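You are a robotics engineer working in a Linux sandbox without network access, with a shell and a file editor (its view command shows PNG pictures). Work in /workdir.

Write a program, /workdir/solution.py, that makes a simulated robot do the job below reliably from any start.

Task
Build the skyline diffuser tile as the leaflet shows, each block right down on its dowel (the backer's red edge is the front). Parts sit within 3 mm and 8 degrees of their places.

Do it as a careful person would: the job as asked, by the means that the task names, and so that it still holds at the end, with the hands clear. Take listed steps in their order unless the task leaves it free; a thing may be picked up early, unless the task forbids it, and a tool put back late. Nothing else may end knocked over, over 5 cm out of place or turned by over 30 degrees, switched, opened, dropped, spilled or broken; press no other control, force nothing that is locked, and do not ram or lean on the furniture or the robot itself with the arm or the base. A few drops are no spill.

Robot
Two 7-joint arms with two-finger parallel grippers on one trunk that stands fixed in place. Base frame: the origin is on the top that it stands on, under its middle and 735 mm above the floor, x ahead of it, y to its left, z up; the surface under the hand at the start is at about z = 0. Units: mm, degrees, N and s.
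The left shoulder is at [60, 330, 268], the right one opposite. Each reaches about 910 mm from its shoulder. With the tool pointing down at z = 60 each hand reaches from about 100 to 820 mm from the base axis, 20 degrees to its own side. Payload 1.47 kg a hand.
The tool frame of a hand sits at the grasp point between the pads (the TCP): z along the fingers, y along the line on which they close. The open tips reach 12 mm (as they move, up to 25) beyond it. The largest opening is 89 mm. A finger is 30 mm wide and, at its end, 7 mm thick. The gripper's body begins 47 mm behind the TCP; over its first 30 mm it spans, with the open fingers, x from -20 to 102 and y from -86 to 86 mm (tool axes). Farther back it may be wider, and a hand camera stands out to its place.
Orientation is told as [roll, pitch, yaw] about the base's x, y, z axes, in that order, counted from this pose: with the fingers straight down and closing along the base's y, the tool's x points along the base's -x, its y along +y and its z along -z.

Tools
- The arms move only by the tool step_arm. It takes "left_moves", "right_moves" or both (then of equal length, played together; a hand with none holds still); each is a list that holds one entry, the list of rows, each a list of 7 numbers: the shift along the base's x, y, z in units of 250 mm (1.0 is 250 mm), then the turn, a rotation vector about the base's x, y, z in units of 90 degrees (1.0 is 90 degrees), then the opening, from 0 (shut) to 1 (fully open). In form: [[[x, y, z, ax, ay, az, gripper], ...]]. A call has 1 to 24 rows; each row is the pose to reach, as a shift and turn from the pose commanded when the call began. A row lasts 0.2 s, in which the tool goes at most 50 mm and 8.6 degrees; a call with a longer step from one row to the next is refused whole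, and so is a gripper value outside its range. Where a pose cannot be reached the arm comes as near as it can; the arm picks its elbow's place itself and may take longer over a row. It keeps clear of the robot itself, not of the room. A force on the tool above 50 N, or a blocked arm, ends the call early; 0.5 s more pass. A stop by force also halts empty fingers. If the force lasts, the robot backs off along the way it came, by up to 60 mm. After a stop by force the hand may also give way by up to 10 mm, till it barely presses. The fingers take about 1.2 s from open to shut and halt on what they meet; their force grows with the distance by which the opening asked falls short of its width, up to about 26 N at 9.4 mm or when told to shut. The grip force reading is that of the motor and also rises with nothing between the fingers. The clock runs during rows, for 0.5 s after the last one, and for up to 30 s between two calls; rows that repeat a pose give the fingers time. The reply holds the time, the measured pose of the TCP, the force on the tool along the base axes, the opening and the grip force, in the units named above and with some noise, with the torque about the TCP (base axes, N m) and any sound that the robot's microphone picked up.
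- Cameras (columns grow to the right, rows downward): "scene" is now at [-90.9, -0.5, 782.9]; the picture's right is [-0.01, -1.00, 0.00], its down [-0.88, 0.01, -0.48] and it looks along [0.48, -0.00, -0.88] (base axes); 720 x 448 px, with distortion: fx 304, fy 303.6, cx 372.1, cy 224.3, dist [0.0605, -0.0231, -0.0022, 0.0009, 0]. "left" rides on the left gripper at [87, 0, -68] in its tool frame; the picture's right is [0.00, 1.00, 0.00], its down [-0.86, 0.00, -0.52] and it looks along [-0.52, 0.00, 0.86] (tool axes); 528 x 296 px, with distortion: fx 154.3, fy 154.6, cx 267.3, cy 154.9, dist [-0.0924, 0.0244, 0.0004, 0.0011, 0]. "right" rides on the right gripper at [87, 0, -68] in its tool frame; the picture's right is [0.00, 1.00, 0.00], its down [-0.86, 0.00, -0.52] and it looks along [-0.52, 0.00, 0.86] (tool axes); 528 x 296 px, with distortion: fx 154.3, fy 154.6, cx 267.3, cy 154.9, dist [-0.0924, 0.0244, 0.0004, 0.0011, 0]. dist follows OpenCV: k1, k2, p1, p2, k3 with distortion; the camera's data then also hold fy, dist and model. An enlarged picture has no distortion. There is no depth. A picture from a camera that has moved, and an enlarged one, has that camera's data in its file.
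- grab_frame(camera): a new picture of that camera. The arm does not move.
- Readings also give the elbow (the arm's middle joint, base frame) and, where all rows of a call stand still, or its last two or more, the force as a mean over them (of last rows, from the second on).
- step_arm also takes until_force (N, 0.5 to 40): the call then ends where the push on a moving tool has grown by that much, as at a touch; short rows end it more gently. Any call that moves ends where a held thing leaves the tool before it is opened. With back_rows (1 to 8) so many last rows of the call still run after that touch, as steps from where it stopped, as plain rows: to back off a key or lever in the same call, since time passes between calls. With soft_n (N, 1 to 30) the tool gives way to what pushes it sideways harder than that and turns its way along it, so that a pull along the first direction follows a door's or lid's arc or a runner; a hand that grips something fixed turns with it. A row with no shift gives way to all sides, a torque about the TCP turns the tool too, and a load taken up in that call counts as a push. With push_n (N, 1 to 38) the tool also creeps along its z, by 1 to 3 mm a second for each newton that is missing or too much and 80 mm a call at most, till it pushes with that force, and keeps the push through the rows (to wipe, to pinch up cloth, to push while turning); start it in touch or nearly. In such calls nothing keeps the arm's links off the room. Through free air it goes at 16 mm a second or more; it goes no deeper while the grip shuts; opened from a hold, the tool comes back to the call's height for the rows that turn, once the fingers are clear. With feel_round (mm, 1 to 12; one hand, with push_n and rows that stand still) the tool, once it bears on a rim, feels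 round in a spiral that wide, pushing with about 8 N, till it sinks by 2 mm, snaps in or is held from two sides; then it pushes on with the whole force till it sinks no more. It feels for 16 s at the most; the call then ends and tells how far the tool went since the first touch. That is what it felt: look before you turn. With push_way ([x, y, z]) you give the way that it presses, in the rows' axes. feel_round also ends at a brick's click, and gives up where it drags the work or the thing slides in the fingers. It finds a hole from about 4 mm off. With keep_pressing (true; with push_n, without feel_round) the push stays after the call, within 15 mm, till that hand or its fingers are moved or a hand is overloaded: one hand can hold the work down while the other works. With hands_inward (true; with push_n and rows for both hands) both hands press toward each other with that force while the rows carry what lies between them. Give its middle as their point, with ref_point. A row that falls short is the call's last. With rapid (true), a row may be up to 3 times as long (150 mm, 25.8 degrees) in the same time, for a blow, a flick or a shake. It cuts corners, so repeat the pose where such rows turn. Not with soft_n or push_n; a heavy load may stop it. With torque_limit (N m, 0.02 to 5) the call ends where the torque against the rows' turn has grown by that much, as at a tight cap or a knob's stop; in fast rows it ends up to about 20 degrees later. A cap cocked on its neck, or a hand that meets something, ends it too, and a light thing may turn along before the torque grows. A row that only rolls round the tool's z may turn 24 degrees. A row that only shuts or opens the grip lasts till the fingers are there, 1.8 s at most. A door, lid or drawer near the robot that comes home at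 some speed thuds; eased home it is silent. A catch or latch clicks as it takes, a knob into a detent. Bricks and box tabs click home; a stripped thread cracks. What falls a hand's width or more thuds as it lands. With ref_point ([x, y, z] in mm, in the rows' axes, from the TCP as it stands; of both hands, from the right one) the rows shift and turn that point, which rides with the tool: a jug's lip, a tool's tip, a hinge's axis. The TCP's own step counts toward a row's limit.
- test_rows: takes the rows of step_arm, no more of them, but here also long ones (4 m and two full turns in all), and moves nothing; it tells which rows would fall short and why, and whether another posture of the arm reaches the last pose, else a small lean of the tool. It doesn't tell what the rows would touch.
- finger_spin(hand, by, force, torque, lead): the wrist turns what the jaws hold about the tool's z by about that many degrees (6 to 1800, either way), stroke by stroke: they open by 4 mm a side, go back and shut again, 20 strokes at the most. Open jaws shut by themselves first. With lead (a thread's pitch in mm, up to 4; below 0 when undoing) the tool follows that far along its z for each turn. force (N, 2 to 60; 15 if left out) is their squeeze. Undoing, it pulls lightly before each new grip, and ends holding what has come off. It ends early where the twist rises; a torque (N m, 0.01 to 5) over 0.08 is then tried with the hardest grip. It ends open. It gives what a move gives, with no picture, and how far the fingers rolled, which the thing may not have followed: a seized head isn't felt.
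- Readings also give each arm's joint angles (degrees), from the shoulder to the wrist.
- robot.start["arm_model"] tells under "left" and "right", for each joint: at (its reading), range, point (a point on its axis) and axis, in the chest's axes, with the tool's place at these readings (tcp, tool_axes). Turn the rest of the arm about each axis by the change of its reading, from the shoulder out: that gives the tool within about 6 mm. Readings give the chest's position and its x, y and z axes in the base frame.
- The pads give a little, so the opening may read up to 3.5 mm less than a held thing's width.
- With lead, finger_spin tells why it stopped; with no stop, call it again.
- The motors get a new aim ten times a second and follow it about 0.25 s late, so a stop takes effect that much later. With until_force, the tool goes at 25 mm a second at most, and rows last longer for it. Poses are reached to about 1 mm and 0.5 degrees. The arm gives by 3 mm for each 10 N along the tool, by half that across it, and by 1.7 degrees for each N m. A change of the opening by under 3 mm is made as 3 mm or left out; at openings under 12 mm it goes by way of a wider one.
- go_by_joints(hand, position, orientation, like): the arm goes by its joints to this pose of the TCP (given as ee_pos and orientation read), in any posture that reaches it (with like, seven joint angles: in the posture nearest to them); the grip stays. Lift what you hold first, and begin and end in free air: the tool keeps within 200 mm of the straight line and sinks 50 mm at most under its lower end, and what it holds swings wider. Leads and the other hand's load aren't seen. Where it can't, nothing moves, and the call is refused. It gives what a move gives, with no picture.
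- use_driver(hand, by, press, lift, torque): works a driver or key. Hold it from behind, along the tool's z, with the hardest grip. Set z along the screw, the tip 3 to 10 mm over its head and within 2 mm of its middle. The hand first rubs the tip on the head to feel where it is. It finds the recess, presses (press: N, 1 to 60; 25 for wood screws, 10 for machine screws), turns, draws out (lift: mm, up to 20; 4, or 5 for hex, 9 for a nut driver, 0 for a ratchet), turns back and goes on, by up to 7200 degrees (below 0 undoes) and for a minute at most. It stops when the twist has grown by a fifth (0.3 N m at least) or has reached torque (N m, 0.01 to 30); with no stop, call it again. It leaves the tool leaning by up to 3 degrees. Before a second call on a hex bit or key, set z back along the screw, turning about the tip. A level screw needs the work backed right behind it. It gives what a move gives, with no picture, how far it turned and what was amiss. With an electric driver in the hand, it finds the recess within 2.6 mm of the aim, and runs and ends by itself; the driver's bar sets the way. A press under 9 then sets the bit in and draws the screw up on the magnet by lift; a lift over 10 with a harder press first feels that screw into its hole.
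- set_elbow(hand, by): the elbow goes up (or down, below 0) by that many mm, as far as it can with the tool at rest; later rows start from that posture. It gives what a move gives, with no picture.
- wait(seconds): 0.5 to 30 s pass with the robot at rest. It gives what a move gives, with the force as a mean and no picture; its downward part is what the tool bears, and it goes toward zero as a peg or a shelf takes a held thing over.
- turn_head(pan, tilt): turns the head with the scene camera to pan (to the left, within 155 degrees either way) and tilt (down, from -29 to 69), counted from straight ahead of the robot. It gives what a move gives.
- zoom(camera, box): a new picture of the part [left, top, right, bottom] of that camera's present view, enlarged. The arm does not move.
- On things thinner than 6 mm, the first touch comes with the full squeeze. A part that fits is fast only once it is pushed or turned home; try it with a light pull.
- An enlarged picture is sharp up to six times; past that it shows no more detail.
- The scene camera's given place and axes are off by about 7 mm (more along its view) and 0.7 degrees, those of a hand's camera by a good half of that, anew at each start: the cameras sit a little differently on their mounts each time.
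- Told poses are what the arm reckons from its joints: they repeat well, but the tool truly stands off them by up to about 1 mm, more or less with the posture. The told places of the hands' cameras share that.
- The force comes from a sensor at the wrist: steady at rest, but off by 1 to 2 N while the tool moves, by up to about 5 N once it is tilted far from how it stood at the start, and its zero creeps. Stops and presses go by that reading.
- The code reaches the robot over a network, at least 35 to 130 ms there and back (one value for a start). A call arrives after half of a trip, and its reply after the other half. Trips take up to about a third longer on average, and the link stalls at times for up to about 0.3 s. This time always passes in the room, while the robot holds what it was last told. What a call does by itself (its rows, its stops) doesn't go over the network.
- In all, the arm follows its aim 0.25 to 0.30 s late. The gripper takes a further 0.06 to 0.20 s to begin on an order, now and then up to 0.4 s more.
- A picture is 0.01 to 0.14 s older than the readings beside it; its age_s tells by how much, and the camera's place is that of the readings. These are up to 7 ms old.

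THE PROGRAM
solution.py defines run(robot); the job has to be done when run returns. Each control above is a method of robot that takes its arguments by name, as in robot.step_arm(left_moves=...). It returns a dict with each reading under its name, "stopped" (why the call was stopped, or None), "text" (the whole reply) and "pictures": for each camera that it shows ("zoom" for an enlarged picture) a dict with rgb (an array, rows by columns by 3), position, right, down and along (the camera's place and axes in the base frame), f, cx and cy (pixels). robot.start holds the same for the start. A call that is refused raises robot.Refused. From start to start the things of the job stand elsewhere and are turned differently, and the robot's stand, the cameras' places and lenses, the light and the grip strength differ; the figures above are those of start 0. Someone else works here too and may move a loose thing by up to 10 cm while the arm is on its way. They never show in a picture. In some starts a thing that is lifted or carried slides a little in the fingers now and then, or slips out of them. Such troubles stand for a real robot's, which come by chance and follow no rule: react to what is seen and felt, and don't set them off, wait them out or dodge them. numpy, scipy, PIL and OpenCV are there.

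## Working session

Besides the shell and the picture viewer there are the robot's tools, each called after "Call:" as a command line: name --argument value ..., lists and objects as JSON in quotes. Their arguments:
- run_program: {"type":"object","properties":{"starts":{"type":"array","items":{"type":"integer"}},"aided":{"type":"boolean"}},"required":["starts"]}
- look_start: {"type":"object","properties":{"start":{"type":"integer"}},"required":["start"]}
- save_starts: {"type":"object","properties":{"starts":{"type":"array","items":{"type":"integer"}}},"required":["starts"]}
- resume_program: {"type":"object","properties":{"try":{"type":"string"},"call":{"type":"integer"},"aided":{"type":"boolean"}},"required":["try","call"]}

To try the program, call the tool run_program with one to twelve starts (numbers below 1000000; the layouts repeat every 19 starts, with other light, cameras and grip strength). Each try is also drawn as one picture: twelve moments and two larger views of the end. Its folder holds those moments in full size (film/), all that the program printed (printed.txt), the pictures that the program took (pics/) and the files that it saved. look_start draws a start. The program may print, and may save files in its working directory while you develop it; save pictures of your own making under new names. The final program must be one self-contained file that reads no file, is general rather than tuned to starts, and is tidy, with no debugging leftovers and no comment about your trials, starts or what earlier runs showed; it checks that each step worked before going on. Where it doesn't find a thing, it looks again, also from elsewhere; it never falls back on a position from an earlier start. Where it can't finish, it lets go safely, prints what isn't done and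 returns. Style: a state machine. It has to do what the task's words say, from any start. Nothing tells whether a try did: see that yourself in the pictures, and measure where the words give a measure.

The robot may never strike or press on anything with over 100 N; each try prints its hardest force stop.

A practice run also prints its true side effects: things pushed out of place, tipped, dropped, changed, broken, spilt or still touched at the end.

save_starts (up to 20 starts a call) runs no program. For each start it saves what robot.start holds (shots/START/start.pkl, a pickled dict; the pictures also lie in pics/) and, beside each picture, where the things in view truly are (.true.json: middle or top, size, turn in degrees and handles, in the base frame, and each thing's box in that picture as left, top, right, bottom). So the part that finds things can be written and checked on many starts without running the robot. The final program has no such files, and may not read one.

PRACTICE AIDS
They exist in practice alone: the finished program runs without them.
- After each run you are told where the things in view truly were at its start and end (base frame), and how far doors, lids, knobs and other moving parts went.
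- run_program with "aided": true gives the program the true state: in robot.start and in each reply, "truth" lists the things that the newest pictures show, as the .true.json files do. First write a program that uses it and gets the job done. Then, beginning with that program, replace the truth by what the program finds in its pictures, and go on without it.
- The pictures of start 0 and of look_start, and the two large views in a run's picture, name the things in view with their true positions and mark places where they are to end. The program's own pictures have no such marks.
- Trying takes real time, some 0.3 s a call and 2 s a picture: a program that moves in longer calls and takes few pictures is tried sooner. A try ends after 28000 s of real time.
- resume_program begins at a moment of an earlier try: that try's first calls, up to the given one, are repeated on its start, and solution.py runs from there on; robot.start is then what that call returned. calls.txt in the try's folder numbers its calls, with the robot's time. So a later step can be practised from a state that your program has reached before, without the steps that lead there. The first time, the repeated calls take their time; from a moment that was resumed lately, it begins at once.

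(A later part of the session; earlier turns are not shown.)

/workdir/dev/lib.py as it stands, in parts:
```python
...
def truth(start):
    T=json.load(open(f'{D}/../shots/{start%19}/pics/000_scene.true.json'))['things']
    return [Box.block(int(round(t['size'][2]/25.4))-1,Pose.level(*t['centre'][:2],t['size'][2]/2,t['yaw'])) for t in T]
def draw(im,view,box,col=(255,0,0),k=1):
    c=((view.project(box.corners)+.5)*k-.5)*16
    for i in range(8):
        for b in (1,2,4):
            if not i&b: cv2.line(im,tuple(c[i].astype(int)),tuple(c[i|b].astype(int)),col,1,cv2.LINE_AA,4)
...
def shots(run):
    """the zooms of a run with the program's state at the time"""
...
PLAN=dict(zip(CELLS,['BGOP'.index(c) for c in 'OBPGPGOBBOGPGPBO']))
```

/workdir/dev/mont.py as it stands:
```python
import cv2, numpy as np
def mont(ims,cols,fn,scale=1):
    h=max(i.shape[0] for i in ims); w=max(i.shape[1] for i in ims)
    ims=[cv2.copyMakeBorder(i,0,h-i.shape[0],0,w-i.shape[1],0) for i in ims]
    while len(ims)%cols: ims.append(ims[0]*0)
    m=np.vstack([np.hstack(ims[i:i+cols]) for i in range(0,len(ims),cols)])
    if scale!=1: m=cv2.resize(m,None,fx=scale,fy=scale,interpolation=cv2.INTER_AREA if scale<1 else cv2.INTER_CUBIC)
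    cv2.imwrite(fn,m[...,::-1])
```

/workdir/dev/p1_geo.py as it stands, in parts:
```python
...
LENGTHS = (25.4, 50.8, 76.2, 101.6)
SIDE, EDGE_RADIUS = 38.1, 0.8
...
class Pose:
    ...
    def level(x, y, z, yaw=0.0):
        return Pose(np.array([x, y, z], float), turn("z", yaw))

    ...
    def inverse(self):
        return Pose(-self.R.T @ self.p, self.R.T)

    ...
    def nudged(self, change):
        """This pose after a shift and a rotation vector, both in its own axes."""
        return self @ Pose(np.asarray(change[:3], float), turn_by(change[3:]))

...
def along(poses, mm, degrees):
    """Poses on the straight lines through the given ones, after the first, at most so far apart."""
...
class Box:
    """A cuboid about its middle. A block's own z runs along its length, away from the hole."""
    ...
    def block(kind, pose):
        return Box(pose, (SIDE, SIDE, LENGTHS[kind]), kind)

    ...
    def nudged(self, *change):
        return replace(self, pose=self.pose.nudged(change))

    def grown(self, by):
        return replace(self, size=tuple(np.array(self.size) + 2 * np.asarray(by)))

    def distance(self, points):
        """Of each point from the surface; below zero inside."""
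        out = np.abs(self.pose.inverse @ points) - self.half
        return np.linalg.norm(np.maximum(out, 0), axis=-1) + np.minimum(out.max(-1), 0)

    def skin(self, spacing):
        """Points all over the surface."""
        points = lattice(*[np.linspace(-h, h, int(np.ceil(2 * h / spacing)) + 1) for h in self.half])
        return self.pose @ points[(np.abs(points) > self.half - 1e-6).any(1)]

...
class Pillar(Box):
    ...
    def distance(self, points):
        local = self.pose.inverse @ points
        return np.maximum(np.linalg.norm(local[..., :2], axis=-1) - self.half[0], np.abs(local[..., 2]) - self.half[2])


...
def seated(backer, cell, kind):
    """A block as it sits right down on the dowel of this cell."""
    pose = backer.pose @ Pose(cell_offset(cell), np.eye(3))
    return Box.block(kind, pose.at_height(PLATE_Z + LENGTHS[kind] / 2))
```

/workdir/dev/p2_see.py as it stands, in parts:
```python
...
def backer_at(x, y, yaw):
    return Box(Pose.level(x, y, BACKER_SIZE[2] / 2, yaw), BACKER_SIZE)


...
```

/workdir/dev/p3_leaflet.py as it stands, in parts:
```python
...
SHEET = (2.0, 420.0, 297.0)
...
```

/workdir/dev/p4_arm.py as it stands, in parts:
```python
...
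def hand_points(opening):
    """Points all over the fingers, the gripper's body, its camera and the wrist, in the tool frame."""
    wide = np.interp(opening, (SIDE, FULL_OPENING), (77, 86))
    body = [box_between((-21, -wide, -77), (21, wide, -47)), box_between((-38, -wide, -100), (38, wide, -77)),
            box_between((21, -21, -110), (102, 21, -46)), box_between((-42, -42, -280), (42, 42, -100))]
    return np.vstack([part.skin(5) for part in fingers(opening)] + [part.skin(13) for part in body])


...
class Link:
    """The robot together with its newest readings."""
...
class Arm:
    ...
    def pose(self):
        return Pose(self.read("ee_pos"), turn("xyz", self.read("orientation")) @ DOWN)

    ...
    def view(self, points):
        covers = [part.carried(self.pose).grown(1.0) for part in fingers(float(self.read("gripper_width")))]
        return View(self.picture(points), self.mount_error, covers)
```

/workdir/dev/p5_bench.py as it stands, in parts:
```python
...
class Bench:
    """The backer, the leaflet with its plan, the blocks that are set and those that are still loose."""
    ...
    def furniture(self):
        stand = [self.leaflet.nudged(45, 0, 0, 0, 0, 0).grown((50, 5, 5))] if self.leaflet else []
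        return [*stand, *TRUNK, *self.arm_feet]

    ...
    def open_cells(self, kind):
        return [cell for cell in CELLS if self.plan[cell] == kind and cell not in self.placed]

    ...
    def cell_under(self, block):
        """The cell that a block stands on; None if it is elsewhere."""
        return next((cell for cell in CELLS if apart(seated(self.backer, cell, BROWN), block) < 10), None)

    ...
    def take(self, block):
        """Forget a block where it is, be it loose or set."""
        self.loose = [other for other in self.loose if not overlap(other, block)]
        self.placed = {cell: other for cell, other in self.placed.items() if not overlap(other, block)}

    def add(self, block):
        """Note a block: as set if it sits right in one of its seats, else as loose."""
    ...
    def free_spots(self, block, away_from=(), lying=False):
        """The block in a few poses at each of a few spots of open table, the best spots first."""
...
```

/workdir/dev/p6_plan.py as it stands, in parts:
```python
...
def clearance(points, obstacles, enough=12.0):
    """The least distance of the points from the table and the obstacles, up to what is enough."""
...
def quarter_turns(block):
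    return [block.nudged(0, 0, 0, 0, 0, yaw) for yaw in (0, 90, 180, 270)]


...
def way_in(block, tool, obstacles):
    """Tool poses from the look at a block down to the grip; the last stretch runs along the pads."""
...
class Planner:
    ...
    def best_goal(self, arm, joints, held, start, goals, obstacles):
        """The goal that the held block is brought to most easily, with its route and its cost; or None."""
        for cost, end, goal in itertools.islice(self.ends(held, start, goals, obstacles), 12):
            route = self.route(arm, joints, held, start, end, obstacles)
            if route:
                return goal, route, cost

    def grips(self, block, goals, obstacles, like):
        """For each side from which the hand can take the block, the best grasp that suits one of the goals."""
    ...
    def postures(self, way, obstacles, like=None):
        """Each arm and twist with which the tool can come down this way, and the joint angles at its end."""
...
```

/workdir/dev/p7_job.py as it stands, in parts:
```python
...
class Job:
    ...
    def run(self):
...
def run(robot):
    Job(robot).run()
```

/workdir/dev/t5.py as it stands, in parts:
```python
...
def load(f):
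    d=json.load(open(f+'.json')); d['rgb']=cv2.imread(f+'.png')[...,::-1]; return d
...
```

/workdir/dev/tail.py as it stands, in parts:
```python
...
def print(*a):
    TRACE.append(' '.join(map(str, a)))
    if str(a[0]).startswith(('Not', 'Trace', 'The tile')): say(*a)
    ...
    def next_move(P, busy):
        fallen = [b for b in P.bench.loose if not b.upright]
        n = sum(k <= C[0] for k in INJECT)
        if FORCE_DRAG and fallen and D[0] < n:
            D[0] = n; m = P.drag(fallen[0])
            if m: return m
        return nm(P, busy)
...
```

```bash
cd /workdir/dev; cat p5_bench.py; cat t13.py; cat t14.py; cat lib.py; ls ../runs/024_start210 ../runs/024_start210/film
```

```text
# ---------------------------------------------------------------- what is known of the table

TRUNK = [Pillar(Pose.level(0, 0, 30), (110, 110, 60)), box_between((-60, -25, 0), (28, 25, 300))]
WORK_AREA = (-600, 355, -535, 570)  # from the backer's middle; beyond it are walls and other kits


class Bench:
    """The backer, the leaflet with its plan, the blocks that are set and those that are still loose."""

    def __init__(self, arms):
        self.arm_feet = [Pillar(Pose.level(*arm.shoulder[:2], 165), (130, 130, 330)) for arm in arms]
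        self.backer = self.leaflet = self.plan = None
        self.placed, self.loose = {}, []
        self.taken_spots = []  # of the table, where a block was to be set down but met something
        self.dropped = {}  # for the kind of a dropped block, how many will be known once it is found

    @property
    def furniture(self):
        stand = [self.leaflet.nudged(45, 0, 0, 0, 0, 0).grown((50, 5, 5))] if self.leaflet else []
        return [*stand, *TRUNK, *self.arm_feet]

    @property
    def fixed(self):
        return [self.backer, *self.furniture, *self.placed.values()]

    @property
    def backer_parts(self):
        """The plate and the four rims, each with the kind of block that it is coloured like."""
        edge, frame = BACKER_SIZE[0] / 2, self.backer.pose.at_height(0)
        rim = box_between((edge - 8, -edge, 0), (edge, edge, BACKER_SIZE[2]), ORANGE)
        parts = [rim.carried(Pose.level(0, 0, 0, yaw)) for yaw in (0, 90, 180, 270)]
        return [part.carried(frame) for part in (*parts, box_between((-edge, -edge, 0), (edge, edge, PLATE_Z), PALE))]

    def obstacles(self, *but):
        """All that a hand has to keep clear of."""
        _, back, right, left = WORK_AREA
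        limits = [box_between((back, -999, 0), (999, 999, 999)), box_between((-999, left, 0), (999, 999, 999)),
                  box_between((-999, -999, 0), (999, right, 280))]
        limits = [box.carried(Pose.level(*self.backer.pose.p[:2], 0)) for box in limits]
        dowels = [Pillar(seated(self.backer, cell, BROWN).pose.at_height(DOWEL_TOP_Z / 2), (8, 8, DOWEL_TOP_Z))
                  for cell in CELLS if cell not in self.placed]
        return [box for box in self.fixed + self.loose + dowels + limits if box not in but]

    def clipped(self, area):
        """The part of an area in which a block of this kit can be."""
        limits = np.repeat(self.backer.pose.p[:2], 2) + WORK_AREA + [20, -20, 20, -20]
        return np.clip(area, limits[[0, 0, 2, 2]], limits[[1, 1, 3, 3]])

    def of_kind(self, kind):
        return [block for block in self.loose if block.kind == kind]

    def open_cells(self, kind):
        return [cell for cell in CELLS if self.plan[cell] == kind and cell not in self.placed]

    def seats(self, kind):
        """The open seats for this kind that no loose block lies over."""
        seats = [seated(self.backer, cell, kind) for cell in self.open_cells(kind)]
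        return [seat for seat in seats if not any(overlap(seat.grown((6, 6, 200)), block) for block in self.loose)]

    def cell_under(self, block):
        """The cell that a block stands on; None if it is elsewhere."""
        return next((cell for cell in CELLS if apart(seated(self.backer, cell, BROWN), block) < 10), None)

    @property
    def step(self):
        """The kind of block that the leaflet asks for now; None when the tile is full."""
        return next((kind for kind in range(4) if self.open_cells(kind)), None)

    def known(self, kind):
        return sum(block.kind == kind for block in [*self.loose, *self.placed.values()])

    def missing(self, *kinds):
        """How many blocks of these kinds are neither set nor known to lie anywhere."""
        return sum(max(0, max(4, self.dropped.get(kind, 0)) - self.known(kind)) for kind in kinds or range(4))

    def take(self, block):
        """Forget a block where it is, be it loose or set."""
        self.loose = [other for other in self.loose if not overlap(other, block)]
        self.placed = {cell: other for cell, other in self.placed.items() if not overlap(other, block)}

    def add(self, block):
        """Note a block: as set if it sits right in one of its seats, else as loose."""
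        cell = self.cell_under(block)
        seat = cell in self.open_cells(block.kind) and seated(self.backer, cell, block.kind)
        if seat and np.abs(seat.distance(block.corners)).max() < 3:
            self.placed[cell] = seat
        else:
            self.loose.append(block)

    def update(self, views, area):
        """Take in what the views show of the loose blocks in the area; returns those that they show."""
        known = [block for block in self.loose if inside(area, block)]
        found = [block for block, score in find_blocks(views, self.clipped(area), self.fixed, known)
                 if score > 0.72 or any(old.kind == block.kind and overlap(old, block) for old in known)]
        unseen = [old for old in self.loose if not any(overlap(old, block) for block in found)]
        gone = [old for old in unseen if old in known and share_shown(views, old, self.fixed + found) > 0.8
                and (len(views) > 1 or colour_share(views, old) < 0.5)]
        self.loose = found + [old for old in unseen if old not in gone]
        return found

    def add_fallen(self, views, area):
        """Look in the views for the missing blocks, however they lie; returns those that are found."""
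        found = []
        for kind in range(4):
            while self.missing(kind):
                known = [*self.backer_parts, *self.furniture, *self.placed.values(), *self.loose]
                block = find_fallen(views, kind, known, self.clipped(area))
                if not block:
                    break
                self.add(block)
                found.append(block)
        return [block for block in found if block in self.loose]

    def looks_set(self, views, cell):
        """Whether the views show nothing amiss with the block of this cell."""
        seat = self.placed[cell]
        others = [box.grown(-0.5) for box in self.placed.values() if box is not seat]
        top = seat.pose @ lattice((-12, 0, 12), (-12, 0, 12), [seat.half[2]])
        right = np.concatenate([view.colours(top)[view.sees(top, others), seat.kind] for view in views])
        block, support = fit_box(views, seat, (3, 2, 1), (0.7, 0.7, 4, 0, 0, 3), others)
        return len(right) < 9 or (right.mean() > 0.2 and (support < 0.8 or block.bottom < PLATE_Z + 10))

    def search_places(self, first):
        """Places that together cover the table, from this one outward."""
        places = lattice((130, 320, 500), self.backer.pose.p[1] + np.array([-340, -115, 115, 340]), [0])
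        return [first * [1, 1, 0], *sorted(places, key=lambda place: np.linalg.norm(place - first))]

    def free_spots(self, block, away_from=(), lying=False):
        """The block in a few poses at each of a few spots of open table, the best spots first."""
        x, y = self.backer.pose.p[:2]
        spots = lattice(np.arange(145, x + 230, 25), np.arange(y - 400, y + 401, 25), [10])
        others = [box for box in self.fixed + self.loose + self.taken_spots if box is not block]
        room = np.min([box.distance(spots) for box in others] + [self.backer.distance(spots) - 15]
                      + [box.distance(spots) - 50 for box in away_from]
                      + [box.distance(spots) - 110 for box in self.arm_feet], axis=0)
        merit = np.minimum(room, 90) - np.linalg.norm(spots - block.pose.p, axis=1) / 10
        merit[room < (max(25 + block.half[2], 45) if lying else 45)] = -np.inf
        poses = []
        for _ in range(4 if block.upright else 8):
            if np.isfinite(merit.max()):
                spot = spots[merit.argmax(), :2]
                merit[np.linalg.norm(spots[:, :2] - spot, axis=1) < 60] = -np.inf
                if lying:
                    poses += [Pose.level(*spot, SIDE / 2, yaw).nudged([0, 0, 0, 0, 90, 0]) for yaw in range(0, 360, 45)]
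                else:
                    poses += [Pose.level(*spot, block.half[2], yaw) for yaw in (0, 30, 60)]
        return [Box.block(block.kind, pose) for pose in poses]
from lib import *
class R: pass
import sys
# blocks lying right beside a nearly full tile
for seed in range(int(sys.argv[1]),int(sys.argv[2])):
    rng=np.random.default_rng(seed); lay=seed%19
    r=R(); r.start=pickle.load(open(f'../shots/{lay}/start.pkl','rb')); link=Link(r); arms=[Arm(link,'left'),Arm(link,'right')]
    run=f'018_start{114+lay}' if lay<12 else None
    if not run: continue
    s=[s for s in shots(run) if s.state=='survey'][0]
    T=truth(lay); b=Bench(arms); P=Planner(b,arms); b.backer,b.leaflet,b.plan,b.loose=s.backer,s.leaflet,PLAN,list(T)
    k=2+seed%2; n=4*k+rng.integers(1,4)
    order=sorted(T,key=lambda t:(t.kind,rng.random()))
    for t in order[:n]: b.loose.remove(t); c=b.open_cells(t.kind)[0]; b.placed[c]=seated(b.backer,c,t.kind)
    t=order[n]; b.loose.remove(t)
    for _ in range(9999):
        p=b.backer.pose.p[:2]+rng.uniform(-160,160,2)
        f=Box.block(k,Pose.level(*p,SIDE/2,rng.random()*360).nudged([0,0,0,0,90,0]))
        if min(o.distance(f.skin(8)).min() for o in b.fixed+b.loose)>.5 and 3<b.backer.distance(f.skin(8)).min()<25: break
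    b.loose.append(f); out=[]; t0=time.time(); m=None
    while b.step==k and len(out)<12:
        m=P.next_move(m and m.arm)
        if not m: out.append('FAIL'); break
        b.take(m.block); c=b.cell_under(m.goal); b.add(m.goal)
        if not m.grasp: out.append(f'DRAG{(m.goal.pose.p-m.block.pose.p)[:2].round()}'); P.failures.append(m)
        elif not c: out.append(f'{m.arm.name[0]}{m.twist or ""}k{m.block.kind} {m.block.pose.R[2,2]:.0f}>{m.goal.pose.R[2,2]:.0f}')
    print(seed,lay,'k',k,n,(f.pose.p-b.backer.pose.p)[:2].round(),f.pose.R[:2,2].round(1),round(time.time()-t0),out,flush=True)
from lib import *
import sys
class R: pass
run,call=sys.argv[1],int(sys.argv[2]); st=int(run.split('start')[1])
s=[s for s in shots(run) if s.call>=call][0]
r=R(); r.start=pickle.load(open(f'../shots/{st%19}/start.pkl','rb')); link=Link(r); arms=[Arm(link,'left'),Arm(link,'right')]
b=Bench(arms); b.backer,b.leaflet,b.plan,b.loose=s.backer,s.leaflet,PLAN,list(s.loose); b.placed={c:seated(b.backer,c,PLAN[c]) for c in s.placed}
P=Planner(b,arms); print([(x.kind,x.pose.p,x.pose.R[:,2]) for x in b.loose],len(b.placed))
for _ in range(4):
    t=time.time(); m=P.next_move(None)
    if not m: print('none'); break
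    print(round(time.time()-t,1),m.arm.name,m.twist,m.grasp is None,m.block.pose.p,m.goal.pose.p,m.tool.R[:,2],m.tool.yaw); b.take(m.block); b.add(m.goal)
    if b.step is None: break
import os,glob,pickle,json,time
D=os.path.dirname(os.path.abspath(__file__))
exec(''.join(open(f).read() for f in sorted(glob.glob(D+'/p[0-9]_*.py'))))
from mont import mont
np.set_printoptions(suppress=True,precision=2,linewidth=180)
def truth(start):
    T=json.load(open(f'{D}/../shots/{start%19}/pics/000_scene.true.json'))['things']
    return [Box.block(int(round(t['size'][2]/25.4))-1,Pose.level(*t['centre'][:2],t['size'][2]/2,t['yaw'])) for t in T]
def draw(im,view,box,col=(255,0,0),k=1):
    c=((view.project(box.corners)+.5)*k-.5)*16
    for i in range(8):
        for b in (1,2,4):
            if not i&b: cv2.line(im,tuple(c[i].astype(int)),tuple(c[i|b].astype(int)),col,1,cv2.LINE_AA,4)
class Shot: pass
def shots(run):
    """the zooms of a run with the program's state at the time"""
    L=pickle.load(open(f'{D}/../runs/{run}/log.pkl','rb')); F=sorted(glob.glob(f'{D}/../runs/{run}/pics/*_zoom.png')); out=[]; st=''; n=0
    for e in L:
        if e['t']=='state': st=e['name']
        if e['t']!='zoom': continue
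        s=Shot(); s.state=st; s.call=e['call']; s.cam=e['kw']['camera']; s.file=F[n]; n+=1
        s.pic=dict(e['pic'],rgb=cv2.imread(s.file)[...,::-1].copy()); z=pickle.loads(e['state']); s.z=z; s.truth=e['r'].get('truth')
        s.loose=[Box.block(k,Pose(p,R)) for k,p,R in z['loose']]; s.placed=z['placed']
        s.held=z['held'] and Box.block(z['held'][0],Pose(*z['held'][1:])); s.backer=z['backer'] and backer_at(*z['backer']); s.leaflet=z['leaflet'] and Box(Pose(*z['leaflet']),SHEET)
        if s.cam=='scene': s.err=z['se']; s.covers=[]
        else:
            s.err=z['me'][s.cam]; s.tool=Pose(np.array(z['rd'][s.cam+'_ee_pos']),turn('xyz',z['rd'][s.cam+'_orientation'])@DOWN)
            s.covers=[p.carried(s.tool).grown(1.0) for p in fingers(z['rd'][s.cam+'_gripper_width'])]
        s.view=lambda s=s:View(s.pic,s.err,s.covers); out.append(s)
    return out
PLAN=dict(zip(CELLS,['BGOP'.index(c) for c in 'OBPGPGOBBOGPGPBO']))
../runs/024_start210:
calls.txt
film
film.png
log.pkl
pics
printed.txt
solution.py
trace.txt

../runs/024_start210/film:
00_0s.png
01_38s.png
02_74s.png
03_124s.png
04_181s.png
05_253s.png
06_395s.png
07_564s.png
08_739s.png
09_865s.png
10_1015s.png
11_1148s.png
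```

View /workdir/runs/024_start210/film/11_1148s.png

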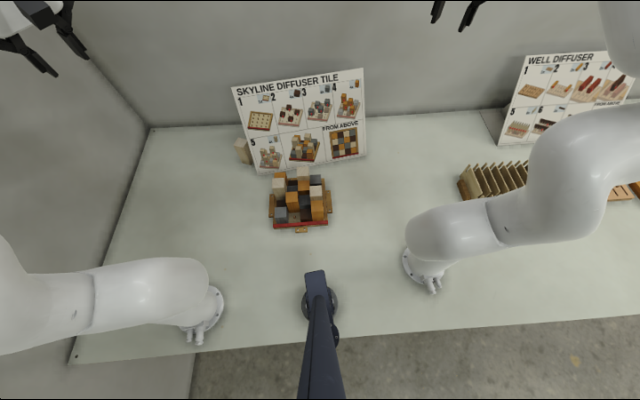

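View /workdir/runs/024_start215/film.png

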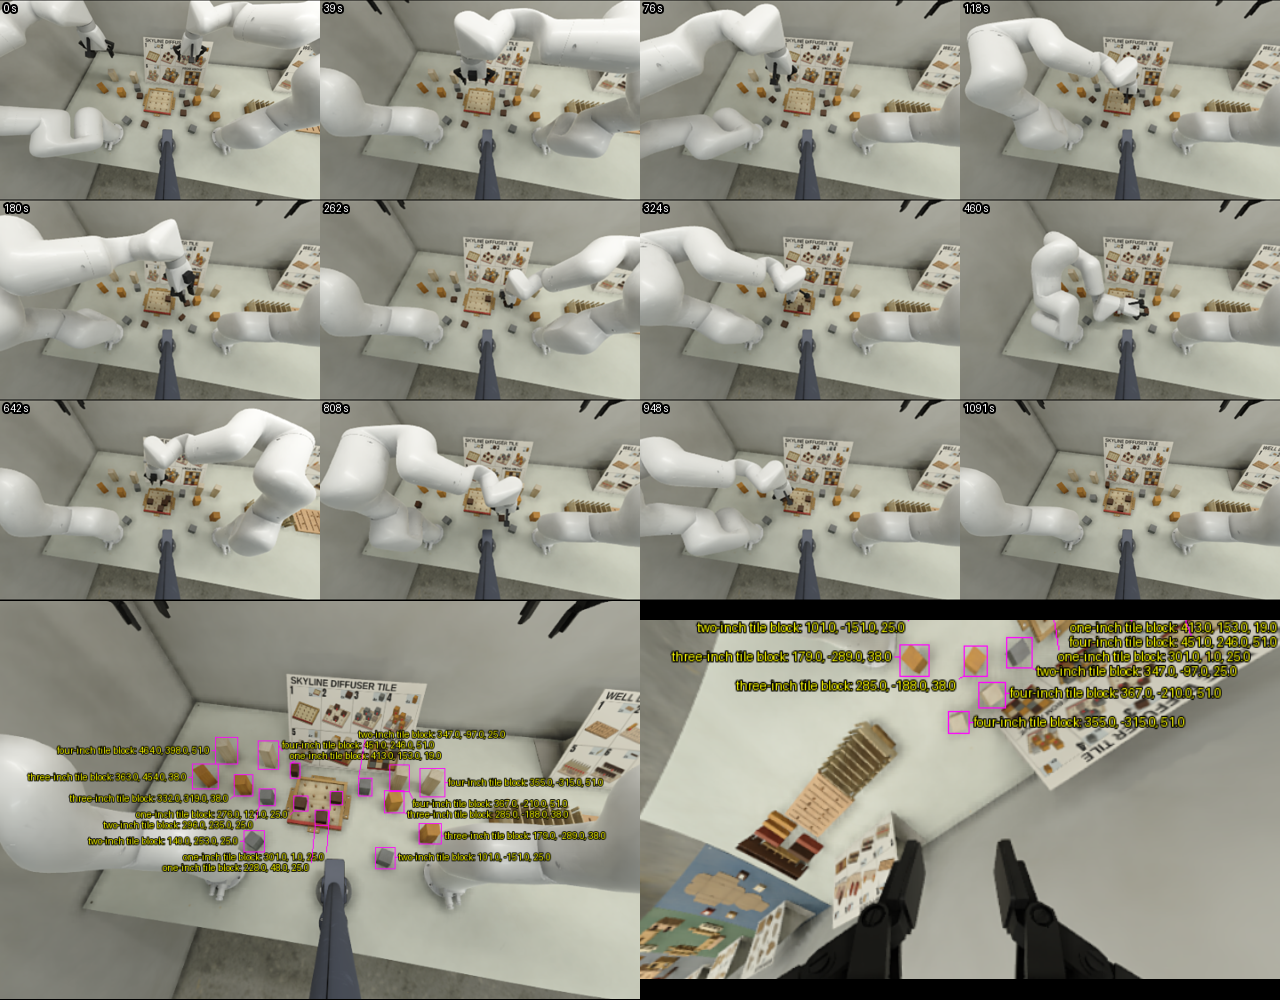

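```bash
cd /workdir/dev; cat > t15.py <<'E'
from lib import *
import sys
class R: pass
def setup(run,call):
    st=int(run.split('start')[1])
    s=[s for s in shots(run) if s.call>=call][0]
    r=R(); r.start=pickle.load(open(f'../shots/{st%19}/start.pkl','rb')); link=Link(r); arms=[Arm(link,'left'),Arm(link,'right')]
    b=Bench(arms); b.backer,b.leaflet,b.plan,b.loose=s.backer,s.leaflet,PLAN,list(s.loose); b.placed={c:seated(b.backer,c,PLAN[c]) for c in s.placed}
    return s,b,Planner(b,arms),arms
if __name__=='__main__':
    s,b,P,arms=setup(sys.argv[1],int(sys.argv[2]))
    print('backer',b.backer.pose.p,b.backer.pose.yaw,'leaflet',b.leaflet.pose.p,b.leaflet.pose.R, b.leaflet.half)
    print([(x.kind,x.pose.p,x.pose.yaw) for x in b.loose],len(b.placed))
    print([(t.get('name'),t.get('centre'),t.get('yaw')) for t in (s.truth or [])] if isinstance(s.truth,list) else s.truth)
E
python3 t15.py 024_start210 577 | cut -c1-2500;  python3 t15.py 024_start215 487 | cut -c1-2500
```

```text
backer [338.86  10.64  10.  ] -6.634995740182795 leaflet [577.29 -59.93 127.72] [[ 0.85 -0.    0.52]
 [ 0.    1.    0.  ]
 [-0.52  0.    0.85]] [  1.  210.  148.5]
[] 15
[('three-inch tile block', [405.0, 62.0, 50.0], -97.0), ('one-inch tile block', [327.0, 70.0, 25.0], -97.0), ('four-inch tile block', [566.0, 179.0, 51.0], -119.0), ('two-inch tile block', [288.0, 76.0, 37.0], -97.0), ('four-inch tile block', [314.0, -45.0, 63.0], -96.0), ('two-inch tile block', [318.0, -6.0, 37.0], 83.0), ('three-inch tile block', [275.0, -41.0, 50.0], -97.0), ('one-inch tile block', [280.0, -2.0, 25.0], -97.0), ('one-inch tile block', [400.0, 23.0, 25.0], -97.0), ('three-inch tile block', [322.0, 32.0, 50.0], -95.0), ('two-inch tile block', [362.0, 28.0, 37.0], -96.0), ('four-inch tile block', [366.0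, 66.0, 63.0], -97.0), ('two-inch tile block', [391.0, -54.0, 37.0], -97.0), ('four-inch tile block', [395.0, -15.0, 63.0], -97.0), ('one-inch tile block', [352.0, -50.0, 25.0], -96.0), ('three-inch tile block', [357.0, -11.0, 50.0], -97.0)]
backer [289.16  60.94  10.  ] -6.661672797852866 leaflet [503.78 -38.95 131.81] [[ 0.88  0.09  0.47]
 [-0.08  1.   -0.04]
 [-0.47  0.    0.88]] [  1.  210.  148.5]
[(3, array([448.97, 247.41,  50.8 ]), np.float64(78.56869184024922)), (1, array([294.3 , 237.33,  25.4 ]), np.float64(-0.572984137416601)), (2, array([330.56, 321.7 ,  38.1 ]), np.float64(5.541146175865839)), (2, array([ 283.29, -185.37,   38.1 ]), np.float64(8.605709992085208)), (1, array([  99.05, -148.43,   25.4 ]), np.float64(68.61071275411463)), (2, array([360.25, 454.95,  38.1 ]), np.float64(42.594222175603214)), (3, array([ 367.12, -210.15,   50.8 ]), np.float64(80.51949428931097)), (1, array([346.93, -96.19,  25.4 ]), np.float64(84.35588690063412)), (1, array([140.78, 255.16,  25.4 ]), np.float64(59.13838490106971)), (3, array([ 354.81, -316.17,   50.8 ]), np.float64(65.37748535223882)), (2, array([ 178.2 , -290.14,   38.1 ]), np.float64(-0.24762825389626836)), (3, array([465.  , 400.51,  50.8 ]), np.float64(10.048907448165929)), (0, array([411.98, 155.04,  19.05]), np.float64(-123.46016495252208))] 3
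[('three-inch tile block', [332.0, 319.0, 38.0], -84.0), ('one-inch tile block', [413.0, 153.0, 19.0], 88.0), ('four-inch tile block', [451.0, 246.0, 51.0], -101.0), ('two-inch tile block', [140.0, 253.0, 25.0], -121.0), ('four-inch tile block', [367.0, -210.0, 51.0], -99.0), ('two-inch tile block', [101.0, -151.0, 25.0], -111.0), ('three-inch tile block', [285.0, -188.0, 38.0], 99.0), ('one-inch tile block', [301.0, 1.0, 25.0], -7.0), ('one-inch tile block', [276.0, 121.0, 25.0], -7.0), ('three-inch tile block', [363.0, 454.0, 38.0], 133.0), ('two-inch tile block', [296.0, 235.0, 25.0], -90.0), ('four-inch tile block', [464.0, 398.0, 51.0], -80.0), ('two-inch tile block', [347.0, -97.0, 25.0], 174.0), ('four-inch tile block', [355.0, -315.0, 51.0], -115.0), ('one-inch tile block', [228.0, 48.0, 25.0], -96.0), ('three-inch tile block', [179.0, -289.0, 38.0], -90.0)]
```

```bash
cd /workdir/dev; cat > t16.py <<'E'
from t15 import *
import collections
def why(P,b,block,goals):
    obstacles=b.obstacles(block)
    goals=[t for g in goals for t in quarter_turns(g)]
    print('goals',len(goals))
    for least,gc,turned,grasp in P.grips(block,goals,obstacles,None):
        way=way_in(block,turned.pose@grasp.pose,obstacles); held=replace(turned,pose=grasp.pose.inverse)
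        cl=[round(clearance(p@hand_points(grasp.opening),obstacles),1) for p in along(way,25,15)]
        s=f'z{way[-1].R[:,2]} y{way[-1].R[:,1]} mincl {min(cl)} '
        if min(cl)>=3:
            ps=list(P.postures(way,obstacles)); s+=f'postures {[(a.name,t) for a,t,j in ps]}'
            for a,t,j in ps: s+=f' goal {P.best_goal(a,j,held,way[-1],goals,obstacles) is not None}'
        else: s+=str(cl)
        print(s)
if __name__=='__main__':
    s,b,P,arms=setup('024_start210',577)
    blk=Box.block(3,Pose.level(566,179,50.8,-119)); b.loose=[blk]
    print('dist to sheet',b.leaflet.distance(blk.skin(5)).min(),'stand',b.furniture[0].distance(blk.skin(5)).min())
    why(P,b,blk,b.free_spots(blk))
    s,b,P,arms=setup('024_start215',487)
    blk=b.loose[-1]
    print('dist to sheet',b.leaflet.distance(blk.skin(5)).min(),'backer',b.backer.distance(blk.skin(5)).min())
    why(P,b,blk,b.free_spots(blk)); why(P,b,blk,b.free_spots(blk,lying=True))
E
python3 t16.py; cat p4_arm.py; grep -n "def hand_points" -B25 -A25 p1_geo.py p2_see.py | cut -c1-170
```

```text
dist to sheet 8.226652874015777 stand -1.9557342303270957
goals 48
dist to sheet 17.394821590131965 backer 4.662650567877041
goals 96
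goals 256


# ---------------------------------------------------------------- the robot

DOWN = np.diag([-1.0, 1.0, -1.0])  # the tool's axes at orientation zero
FINGERTIP = 24.5  # beyond the TCP, at a block's width
FULL_OPENING = 89.0


def tool_down(x, y, z, yaw):
    return Pose(np.array([x, y, z], float), turn("z", yaw) @ DOWN)


def fingers(opening):
    tip, half = np.interp(opening, (SIDE, 55, FULL_OPENING), (FINGERTIP, 22.3, 12)), opening / 2
    return [box_between((-x, side * half, tip - low), (x, side * (half + thick), tip - high)) for side in (1, -1)
            for x, thick, low, high in ((15, 7, 0, 9), (16, 14, 9, 40), (20, 35, 40, 56), (20, 52, 56, 72))]


@functools.lru_cache
def hand_points(opening):
    """Points all over the fingers, the gripper's body, its camera and the wrist, in the tool frame."""
    wide = np.interp(opening, (SIDE, FULL_OPENING), (77, 86))
    body = [box_between((-21, -wide, -77), (21, wide, -47)), box_between((-38, -wide, -100), (38, wide, -77)),
            box_between((21, -21, -110), (102, 21, -46)), box_between((-42, -42, -280), (42, 42, -100))]
    return np.vstack([part.skin(5) for part in fingers(opening)] + [part.skin(13) for part in body])


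def zoom_box(picture, camera, points):
    """The part of a camera's full picture that holds these points."""
    local = camera.inverse @ points
    flat = np.clip(local[:, :2] / np.maximum(local[:, 2:], 1.0), -2, 2)
    radius = (flat ** 2).sum(1, keepdims=True)
    k1, k2 = picture["dist"][:2]
    distortion = np.clip(1 + k1 * radius + k2 * radius ** 2, 0.8, 1.2)
    pixels = [picture["cx"], picture["cy"]] + picture["f"] * flat * distortion
    size = np.array(picture["rgb"].shape[1::-1])
    return [int(n) for n in (*np.clip(pixels.min(0), 0, size - 30), *np.clip(pixels.max(0), 30, size))]


class Link:
    """The robot together with its newest readings."""

    def __init__(self, robot):
        self.robot, self.start, self.readings = robot, robot.start, dict(robot.start)

    def call(self, control, **arguments):
        """The reply, or None if the call was refused."""
        try:
            reply = getattr(self.robot, control)(**arguments)
        except self.robot.Refused:
            return None
        self.readings.update(reply)
        return reply

    def zoom(self, name, camera, points):
        box = zoom_box(self.start["pictures"][name], camera, np.array(points, float))
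        return self.robot.zoom(camera=name, box=box)["pictures"]["zoom"]


class Chain:
    """The kinematics of one arm."""

    def __init__(self, model, chest):
        self.at, self.limits = np.array(model["at"]), np.array(model["range"])
        self.points, self.axes = chest @ model["point"], unit(np.array(model["axis"])) @ chest.R.T
        self.tool = chest @ Pose(np.array(model["tcp"]), np.array(model["tool_axes"]).T)

    def forward(self, joints):
        """A point on each joint's axis, the axes, and the tool's pose."""
        moved, points, axes = Pose(np.zeros(3), np.eye(3)), [], []
        for point, axis, angle in zip(self.points, self.axes, joints - self.at):
            points.append(moved @ point)
            axes.append(moved.R @ axis)
            R = moved.R @ turn_by(axis * angle)
            moved = Pose(points[-1] - R @ point, R)
        return np.array(points), np.array(axes), moved @ self.tool

    def solve(self, goal, seed, fixed=()):
        """The joint angles that reach the goal by the least motion from the seed, or None."""
        joints, free = np.array(seed, float), np.setdiff1d(range(7), fixed)
        for _ in range(15):
            points, axes, tool = self.forward(joints)
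            miss = np.r_[goal.p - tool.p, 200 * cv2.Rodrigues(goal.R @ tool.R.T)[0].ravel()]
            if np.abs(miss).max() < 2.0:
                return joints
            slopes = np.vstack([np.cross(axes, tool.p - points).T, 200 * axes.T])[:, free]
            step = np.degrees(np.linalg.solve(slopes @ slopes.T + 9 * np.eye(6), miss) @ slopes)
            joints[free] += step * min(1, 25 / np.abs(step).max())

    def within_limits(self, joints):
        return joints is not None and (joints > self.limits[:, 0] + 6).all() and (joints < self.limits[:, 1] - 6).all()

    def limbs(self, joints):
        """Points from the elbow to the wrist, and at both ends of the wrist's housing."""
        points, axes, _ = self.forward(joints)
        return np.vstack([np.linspace(points[3], points[4], 8), points[4] + np.outer((-40, 40), axes[5])])


class Arm:
    def __init__(self, link, name):
        self.link, self.name, self.side = link, name, 1 if name == "left" else -1
        start = link.start
        chest = Pose(np.array(start["chest position"]), np.array(start["chest axes"]).T)
        self.chain = Chain(start["arm_model"][name], chest)
        self.shoulder = self.chain.points[0]
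        self.mount = self.pose.inverse @ camera_pose(start["pictures"][name])
        self.mount_error = np.zeros(6)
        self.commanded, self.opening = self.pose, FULL_OPENING
        self.home = tool_down(self.shoulder[0] + 320, self.shoulder[1], 540, 45 * self.side)
        self.home_joints = self.posture(self.home)
        self.twists = (0, -150) if self.side > 0 else (0, -150, 150)  # of the forearm; none with the elbow at the wall
        self.backer = None  # as this arm's own readings place it

    def read(self, what):
        return np.array(self.link.readings[f"{self.name}_{what}"], float)

    @property
    def pose(self):
        return Pose(self.read("ee_pos"), turn("xyz", self.read("orientation")) @ DOWN)

    def posture(self, pose, twist=0):
        """Joint angles for a pose with the elbow up, or None. A twisted forearm reaches closer to the arm's foot."""
        out = pose @ [0, 0, -200] - self.shoulder
        swing = np.degrees(np.arctan2(-self.side * out[1], out[0]))
        roll = 180 + swing + self.side * Pose(pose.p, pose.R @ DOWN).yaw
        wrist = [twist, -50, wrap(roll + 180)] if twist else [0, 50, wrap(roll)]
        joints = self.chain.solve(pose, [swing, 0, 0, 130, *wrist], fixed=[4 if twist else 2])
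        if joints is not None:
            joints[6] = wrap(joints[6])
        return joints if self.chain.within_limits(joints) else None

    def travel(self, pose, twist=0):
        """Go to a pose high over the table by the joints; tells whether the hand got there."""
        joints = self.posture(pose, twist)
        orientation = Rotation.from_matrix(pose.R @ DOWN).as_euler("xyz", degrees=True)
        reply = joints is not None and self.link.call(
            "go_by_joints", hand=self.name, position=pose.p.tolist(), orientation=orientation.tolist(),
            like=joints.tolist())
        return bool(reply) and self.arrived(pose)

    def is_at(self, pose):
        here = self.pose
        return np.linalg.norm(pose.p - here.p) < 3 and np.linalg.norm(turn_between(here.R, pose.R)) < 1.5

    def arrived(self, pose):
        self.commanded = pose if self.is_at(pose) else self.pose
        return self.commanded is pose

    def rows(self, poses):
        start = self.commanded
        rows = [[*(pose.p - start.p) / 250, *turn_between(start.R, pose.R) / 90, self.opening / FULL_OPENING]
                for pose in poses]
        return {f"{self.name}_moves": [np.array(rows).tolist()]}

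    def can_follow(self, poses):
        reply = self.link.call("test_rows", **self.rows(poses))
        return bool(reply) and "fall short" not in reply["text"]

    def move(self, *goals, step=30.0, **options):
        """Along straight lines through the goals; tells whether nothing stopped the hand."""
        poses = along([self.commanded, *goals], step, 6)
        for first in range(0, len(poses), 23):
            part = poses[first:first + 23]
            reply = self.link.call("step_arm", **self.rows(part + part[-1:]), **options)
            if not reply:
                return False
            if reply["stopped"]:
                self.arrived(part[-1].at_height(self.pose.p[2]))
                return False
            if not self.arrived(part[-1]):
                return False
        return True

    def back_off(self, by):
        """Go slowly up; tells whether the hand rose. A push before it leaves the motors' aim some mm too low."""
        height = self.pose.p[2]
        self.move(self.commanded.shifted(UP * by), step=7.0)
        self.commanded = self.pose
        return self.pose.p[2] > height + by - 11

    def feel_down(self, z, step=2.5):
        """Go down slowly to this height; tells whether the way was free."""
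        return self.move(self.commanded.at_height(z), step=step, until_force=4)

    def press(self, push, z):
        """Push down for a moment, giving way to the sides; tells which way from the TCP the push met height z."""
        before = self.read("wrist_force"), self.read("torque")
        self.link.call("step_arm", **self.rows([self.commanded] * 8), push_n=push, push_way=[0, 0, -1], soft_n=1.5)
        self.commanded = self.pose
        force = self.read("wrist_force") - before[0]
        torque = 1000 * (self.read("torque") - before[1]) - np.cross(UP * (z - self.pose.p[2]), force)
        return np.array([-torque[1], torque[0], 0]) / max(force[2], 1.0)

    def set_opening(self, opening):
        self.opening = opening
        self.move(self.commanded)

    @property
    def holds_block(self):
        return self.opening == 0 and abs(self.read("gripper_width") - SIDE) < 2.5

    def picture(self, points):
        return self.link.zoom(self.name, self.pose @ self.mount, points)

    def view(self, points):
        covers = [part.carried(self.pose).grown(1.0) for part in fingers(float(self.read("gripper_width")))]
        return View(self.picture(points), self.mount_error, covers)
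```

```bash
cd /workdir/dev; cat p3_leaflet.py; ls ../runs/024_start210/pics | tail -12; ls ../runs/024_start215/pics | tail -12
```

```text
# ---------------------------------------------------------------- reading the leaflet

SHEET = (2.0, 420.0, 297.0)
PLAN_MIDDLE = np.array([0.0, -128.0, 64.0 - SHEET[2] / 2])  # of the view from above, in the sheet's axes
PLAN_PITCH = 22.3
LEAN = 30.0


def leaflet_at(x, y, yaw, lean):
    foot = Pose(np.array([x, y, 1.0]), turn("z", yaw) @ turn("y", lean))
    return Box(foot @ Pose.level(0, 0, SHEET[2] / 2), SHEET)


def leaflet_edges(pose, view):
    """The sheet's outline and the lines between the squares of its plan."""
    points, ways = Box(pose, SHEET).outline(view.eye, creases=False, count=12)
    lines = PLAN_PITCH * lattice([0], (-2, -1, 0, 1, 2), (-1.5, -0.5, 0.5, 1.5))
    points = np.vstack([points, PLAN_MIDDLE + lines, PLAN_MIDDLE + lines[:, [0, 2, 1]]])
    ways = np.vstack([ways, np.repeat([[0, 0, 1], [0, 1, 0]], len(lines), axis=0)])
    seen = view.sees(pose @ points)
    return points[seen], ways[seen]


PLAN_SPOTS = np.array([PLAN_MIDDLE + PLAN_PITCH * np.array([0, 1.5 - column, 1.5 - row])
                       + 6 * lattice([0], (-1, 1), (-1, 1)) for row, column in CELLS])


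def plan_shares(view, spots):
    """For each square of the plan and each kind of block, the share of the square that has its colour."""
    return (view.colours(spots) & view.sees(spots)[..., None]).mean(-2)


def leaflet_guesses(view, backer):
    """Places behind the backer where a leaflet's plan would have four squares of each colour."""
    middles = backer.pose.p * [1, 1, 0] + lattice(np.arange(110, 320, 6), np.arange(-360, 361, 6), [0])
    guesses = []
    for yaw in np.arange(-18, 19, 6) + backer.pose.yaw:
        spots = leaflet_at(0, 0, yaw, LEAN).pose @ PLAN_SPOTS
        feet = middles - spots.mean((0, 1)) * [1, 1, 0]
        shares = np.sort(plan_shares(view, spots + feet[:, None, None]), axis=1)
        scores = (shares[:, -4:].sum(1) - shares[:, :-4].sum(1))[:, :3].sum(1)
        guesses.append((scores.max(), [*feet[scores.argmax(), :2], yaw, LEAN]))
    return [guess for score, guess in sorted(guesses, reverse=True)[:3] if score > 6]


def read_leaflet(view, backer):
    """The leaflet and the kind of block for each cell; None unless its plan clearly shows four of each."""
    fits = [fit_edges([view], guess, (10, 10, 4, 5), (8, 6, 4, 3, 2),
                      lambda x, view: (leaflet_at(*x).pose, view.camera), leaflet_edges)
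            for guess in leaflet_guesses(view, backer)]
    for x, support in sorted(fits, key=lambda fit: -fit[1]):
        shares = plan_shares(view, leaflet_at(*x).pose @ PLAN_SPOTS)
        kinds = shares.argmax(1)
        if support > 0.5 and shares.max(1).min() >= 0.5 and np.bincount(kinds).tolist() == [4] * 4:
            return leaflet_at(*x), dict(zip(CELLS, kinds.tolist()))
624_zoom.json
624_zoom.png
626_zoom.json
626_zoom.png
629_zoom.json
629_zoom.png
631_zoom.json
631_zoom.png
633_zoom.json
633_zoom.png
635_zoom.json
635_zoom.png
533_zoom.json
533_zoom.png
535_zoom.json
535_zoom.png
537_zoom.json
537_zoom.png
539_zoom.json
539_zoom.png
541_zoom.json
541_zoom.png
543_zoom.json
543_zoom.png
```

```bash
cd /workdir/dev; cat mont.py; cat > v19.py <<'E'
from lib import *
import sys
run=sys.argv[1]; c0,c1=map(int,sys.argv[2:4]); ims=[]
for s in shots(run):
    if c0<=s.call<=c1:
        im=s.pic['rgb'][...,::-1].copy(); v=s.view(); draw(im,v,s.leaflet,(0,0,255))
        ims.append(cv2.resize(im,(640,int(640*im.shape[0]/im.shape[1]))))
H=max(i.shape[0] for i in ims); ims=[np.pad(i,((0,H-i.shape[0]),(0,0),(0,0))) for i in ims]
if len(ims)%2: ims.append(ims[0]*0)
cv2.imwrite('/tmp/a.png',np.vstack([np.hstack(ims[i:i+2]) for i in range(0,len(ims),2)]))
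E
python3 v19.py 024_start210 573 578
```

```text
import cv2, numpy as np
def mont(ims,cols,fn,scale=1):
    h=max(i.shape[0] for i in ims); w=max(i.shape[1] for i in ims)
    ims=[cv2.copyMakeBorder(i,0,h-i.shape[0],0,w-i.shape[1],0) for i in ims]
    while len(ims)%cols: ims.append(ims[0]*0)
    m=np.vstack([np.hstack(ims[i:i+cols]) for i in range(0,len(ims),cols)])
    if scale!=1: m=cv2.resize(m,None,fx=scale,fy=scale,interpolation=cv2.INTER_AREA if scale<1 else cv2.INTER_CUBIC)
    cv2.imwrite(fn,m[...,::-1])
```

View /tmp/a.png

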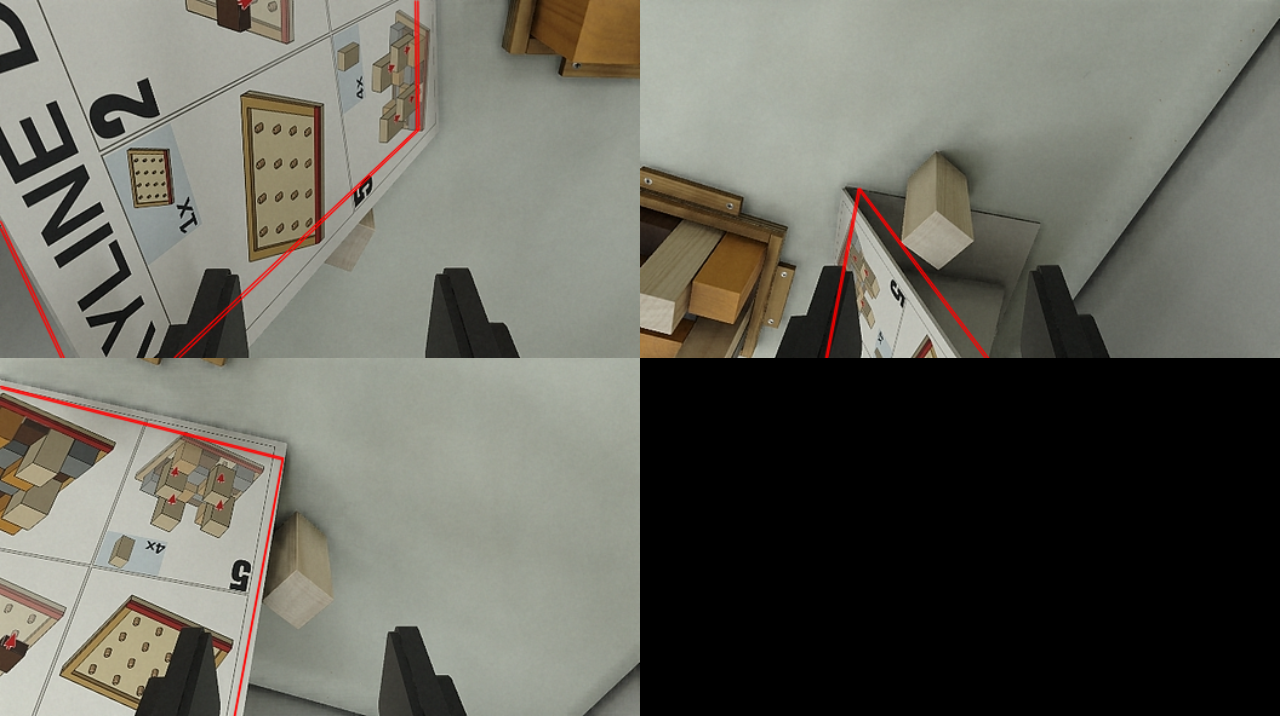

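```bash
cd /workdir/dev; nproc; ls ../runs | grep -E "^02[0-4]" | tr '\n' ' '; cat > t17.py <<'E'
from lib import *
class R: pass
import sys, multiprocessing as mp
def layouts():
    if os.path.exists('/tmp/lay.pkl'): return pickle.load(open('/tmp/lay.pkl','rb'))
    out={}
    for run in sorted(glob.glob('../runs/0[12]*_start*/log.pkl')):
        st=int(run.split('start')[1].split('/')[0])
        if st%19 in out or int(run.split('/')[2][:3])<17: continue
        for e in pickle.load(open(run,'rb')):
            if e['t']=='zoom':
                z=pickle.loads(e['state'])
                if z['leaflet']: out[st%19]=(z['backer'],z['leaflet']); break
    pickle.dump(out,open('/tmp/lay.pkl','wb')); return out
L=layouts()
def case(seed):
    rng=np.random.default_rng(seed); lay=sorted(L)[seed%len(L)]
    r=R(); r.start=pickle.load(open(f'../shots/{lay}/start.pkl','rb')); link=Link(r); arms=[Arm(link,'left'),Arm(link,'right')]
    T=truth(lay); b=Bench(arms); P=Planner(b,arms); b.backer,b.leaflet,b.plan,b.loose=backer_at(*L[lay][0]),Box(Pose(*L[lay][1]),SHEET),PLAN,list(T)
    k=int(rng.integers(4)); n=4*k+3
    order=sorted(T,key=lambda t:(t.kind,rng.random()))
    for t in order[:n]: b.loose.remove(t); c=b.open_cells(t.kind)[0]; b.placed[c]=seated(b.backer,c,t.kind)
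    t=order[n]; b.loose.remove(t); up=rng.random()<.5
    board=b.leaflet.grown((2,6,6)); foot=b.leaflet.nudged(45,0,0,0,0,0).grown((45,6,6))
    for _ in range(99999):
        p=b.backer.pose.p[:2]+rng.uniform([0,-420],[250,420])
        f=Box.block(k,Pose.level(*p,LENGTHS[k]/2,rng.random()*360) if up else Pose.level(*p,SIDE/2,rng.random()*360).nudged([0,0,0,0,90,0]))
        sk=f.skin(8)
        if 3<foot.distance(sk).min()<30 and min(o.distance(sk).min() for o in [b.backer,*b.placed.values(),*b.loose])>.5: break
    b.loose.append(f); return b,P,f,k,lay,up
def one(seed):
    b,P,f,k,lay,up=case(seed); out=[]; t0=time.time(); m=None
    while b.step==k and len(out)<12:
        m=P.next_move(m and m.arm)
        if not m: out.append('FAIL'); break
        b.take(m.block); c=b.cell_under(m.goal); b.add(m.goal)
        if not m.grasp: out.append(f'DRAG{(m.goal.pose.p-m.block.pose.p)[:2].round()}'); P.failures.append(m)
        elif not c: out.append(f'{m.arm.name[0]}{m.twist or ""}k{m.block.kind} {m.block.pose.R[2,2]:.0f}>{m.goal.pose.R[2,2]:.0f}')
    ok=b.step!=k
    return ok,f"{seed} L{lay} k{k} up{int(up)} inleaf{(b.leaflet.pose.inverse@f.pose.p)[:2].round()} rel{(f.pose.p-b.backer.pose.p)[:2].round()} {round(time.time()-t0)}s {out}"
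if __name__=='__main__':
    seeds=range(int(sys.argv[1]),int(sys.argv[2])) if len(sys.argv)==3 else list(map(int,sys.argv[1].split(',')))
    with mp.Pool(os.cpu_count()) as p: res=p.map(one,seeds,1)
    for ok,s in res:
        if not ok or len(seeds)<30: print(s[:200])
    print(sum(ok for ok,s in res),'of',len(res),'layouts',len(L))
E
export OMP_NUM_THREADS=1 OPENBLAS_NUM_THREADS=1; time timeout 560 python3 t17.py 0 76
```

```text
2
020_start199 020_start200 020_start202 020_start203 020_start204 020_start206 020_start207 020_start208 021_start140 021_start141 021_start142 021_start143 021_start144 021_start145 021_start146 021_start147 021_start148 021_start149 021_start150 021_start151 022_start152 022_start153 022_start154 022_start155 022_start156 022_start157 022_start158 022_start159 022_start160 022_start161 022_start162 022_start163 023_start155 023_start159 023_start160 023_start163 024_start209 024_start210 024_start211 024_start212 024_start213 024_start214 024_start215 024_start216 024_start217 024_start220 024_start224 30 L11 k0 up0 inleaf[  16. -250.] rel[ 149. -341.] 1s ['FAIL']
35 L16 k0 up0 inleaf[  55. -253.] rel[ 240. -239.] 0s ['FAIL']
36 L17 k1 up1 inleaf[ 67. 249.] rel[232. 152.] 2s ['FAIL']
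47 L9 k0 up0 inleaf[-35. 228.] rel[180. 194.] 137s ['lk3 1>1', 'lk3 1>1', 'lk0 0>0', 'lk0 0>0', 'lk0 0>0', 'rk0 0>0', 'lk0 0>0', 'lk0 0>0', 'rk0 0>0', 'lk0 0>0', 'lk0 0>0', 'lk0 0>0']
72 of 76 layouts 19
real	3m7.028s
user	5m11.081s
sys	0m0.119s
```

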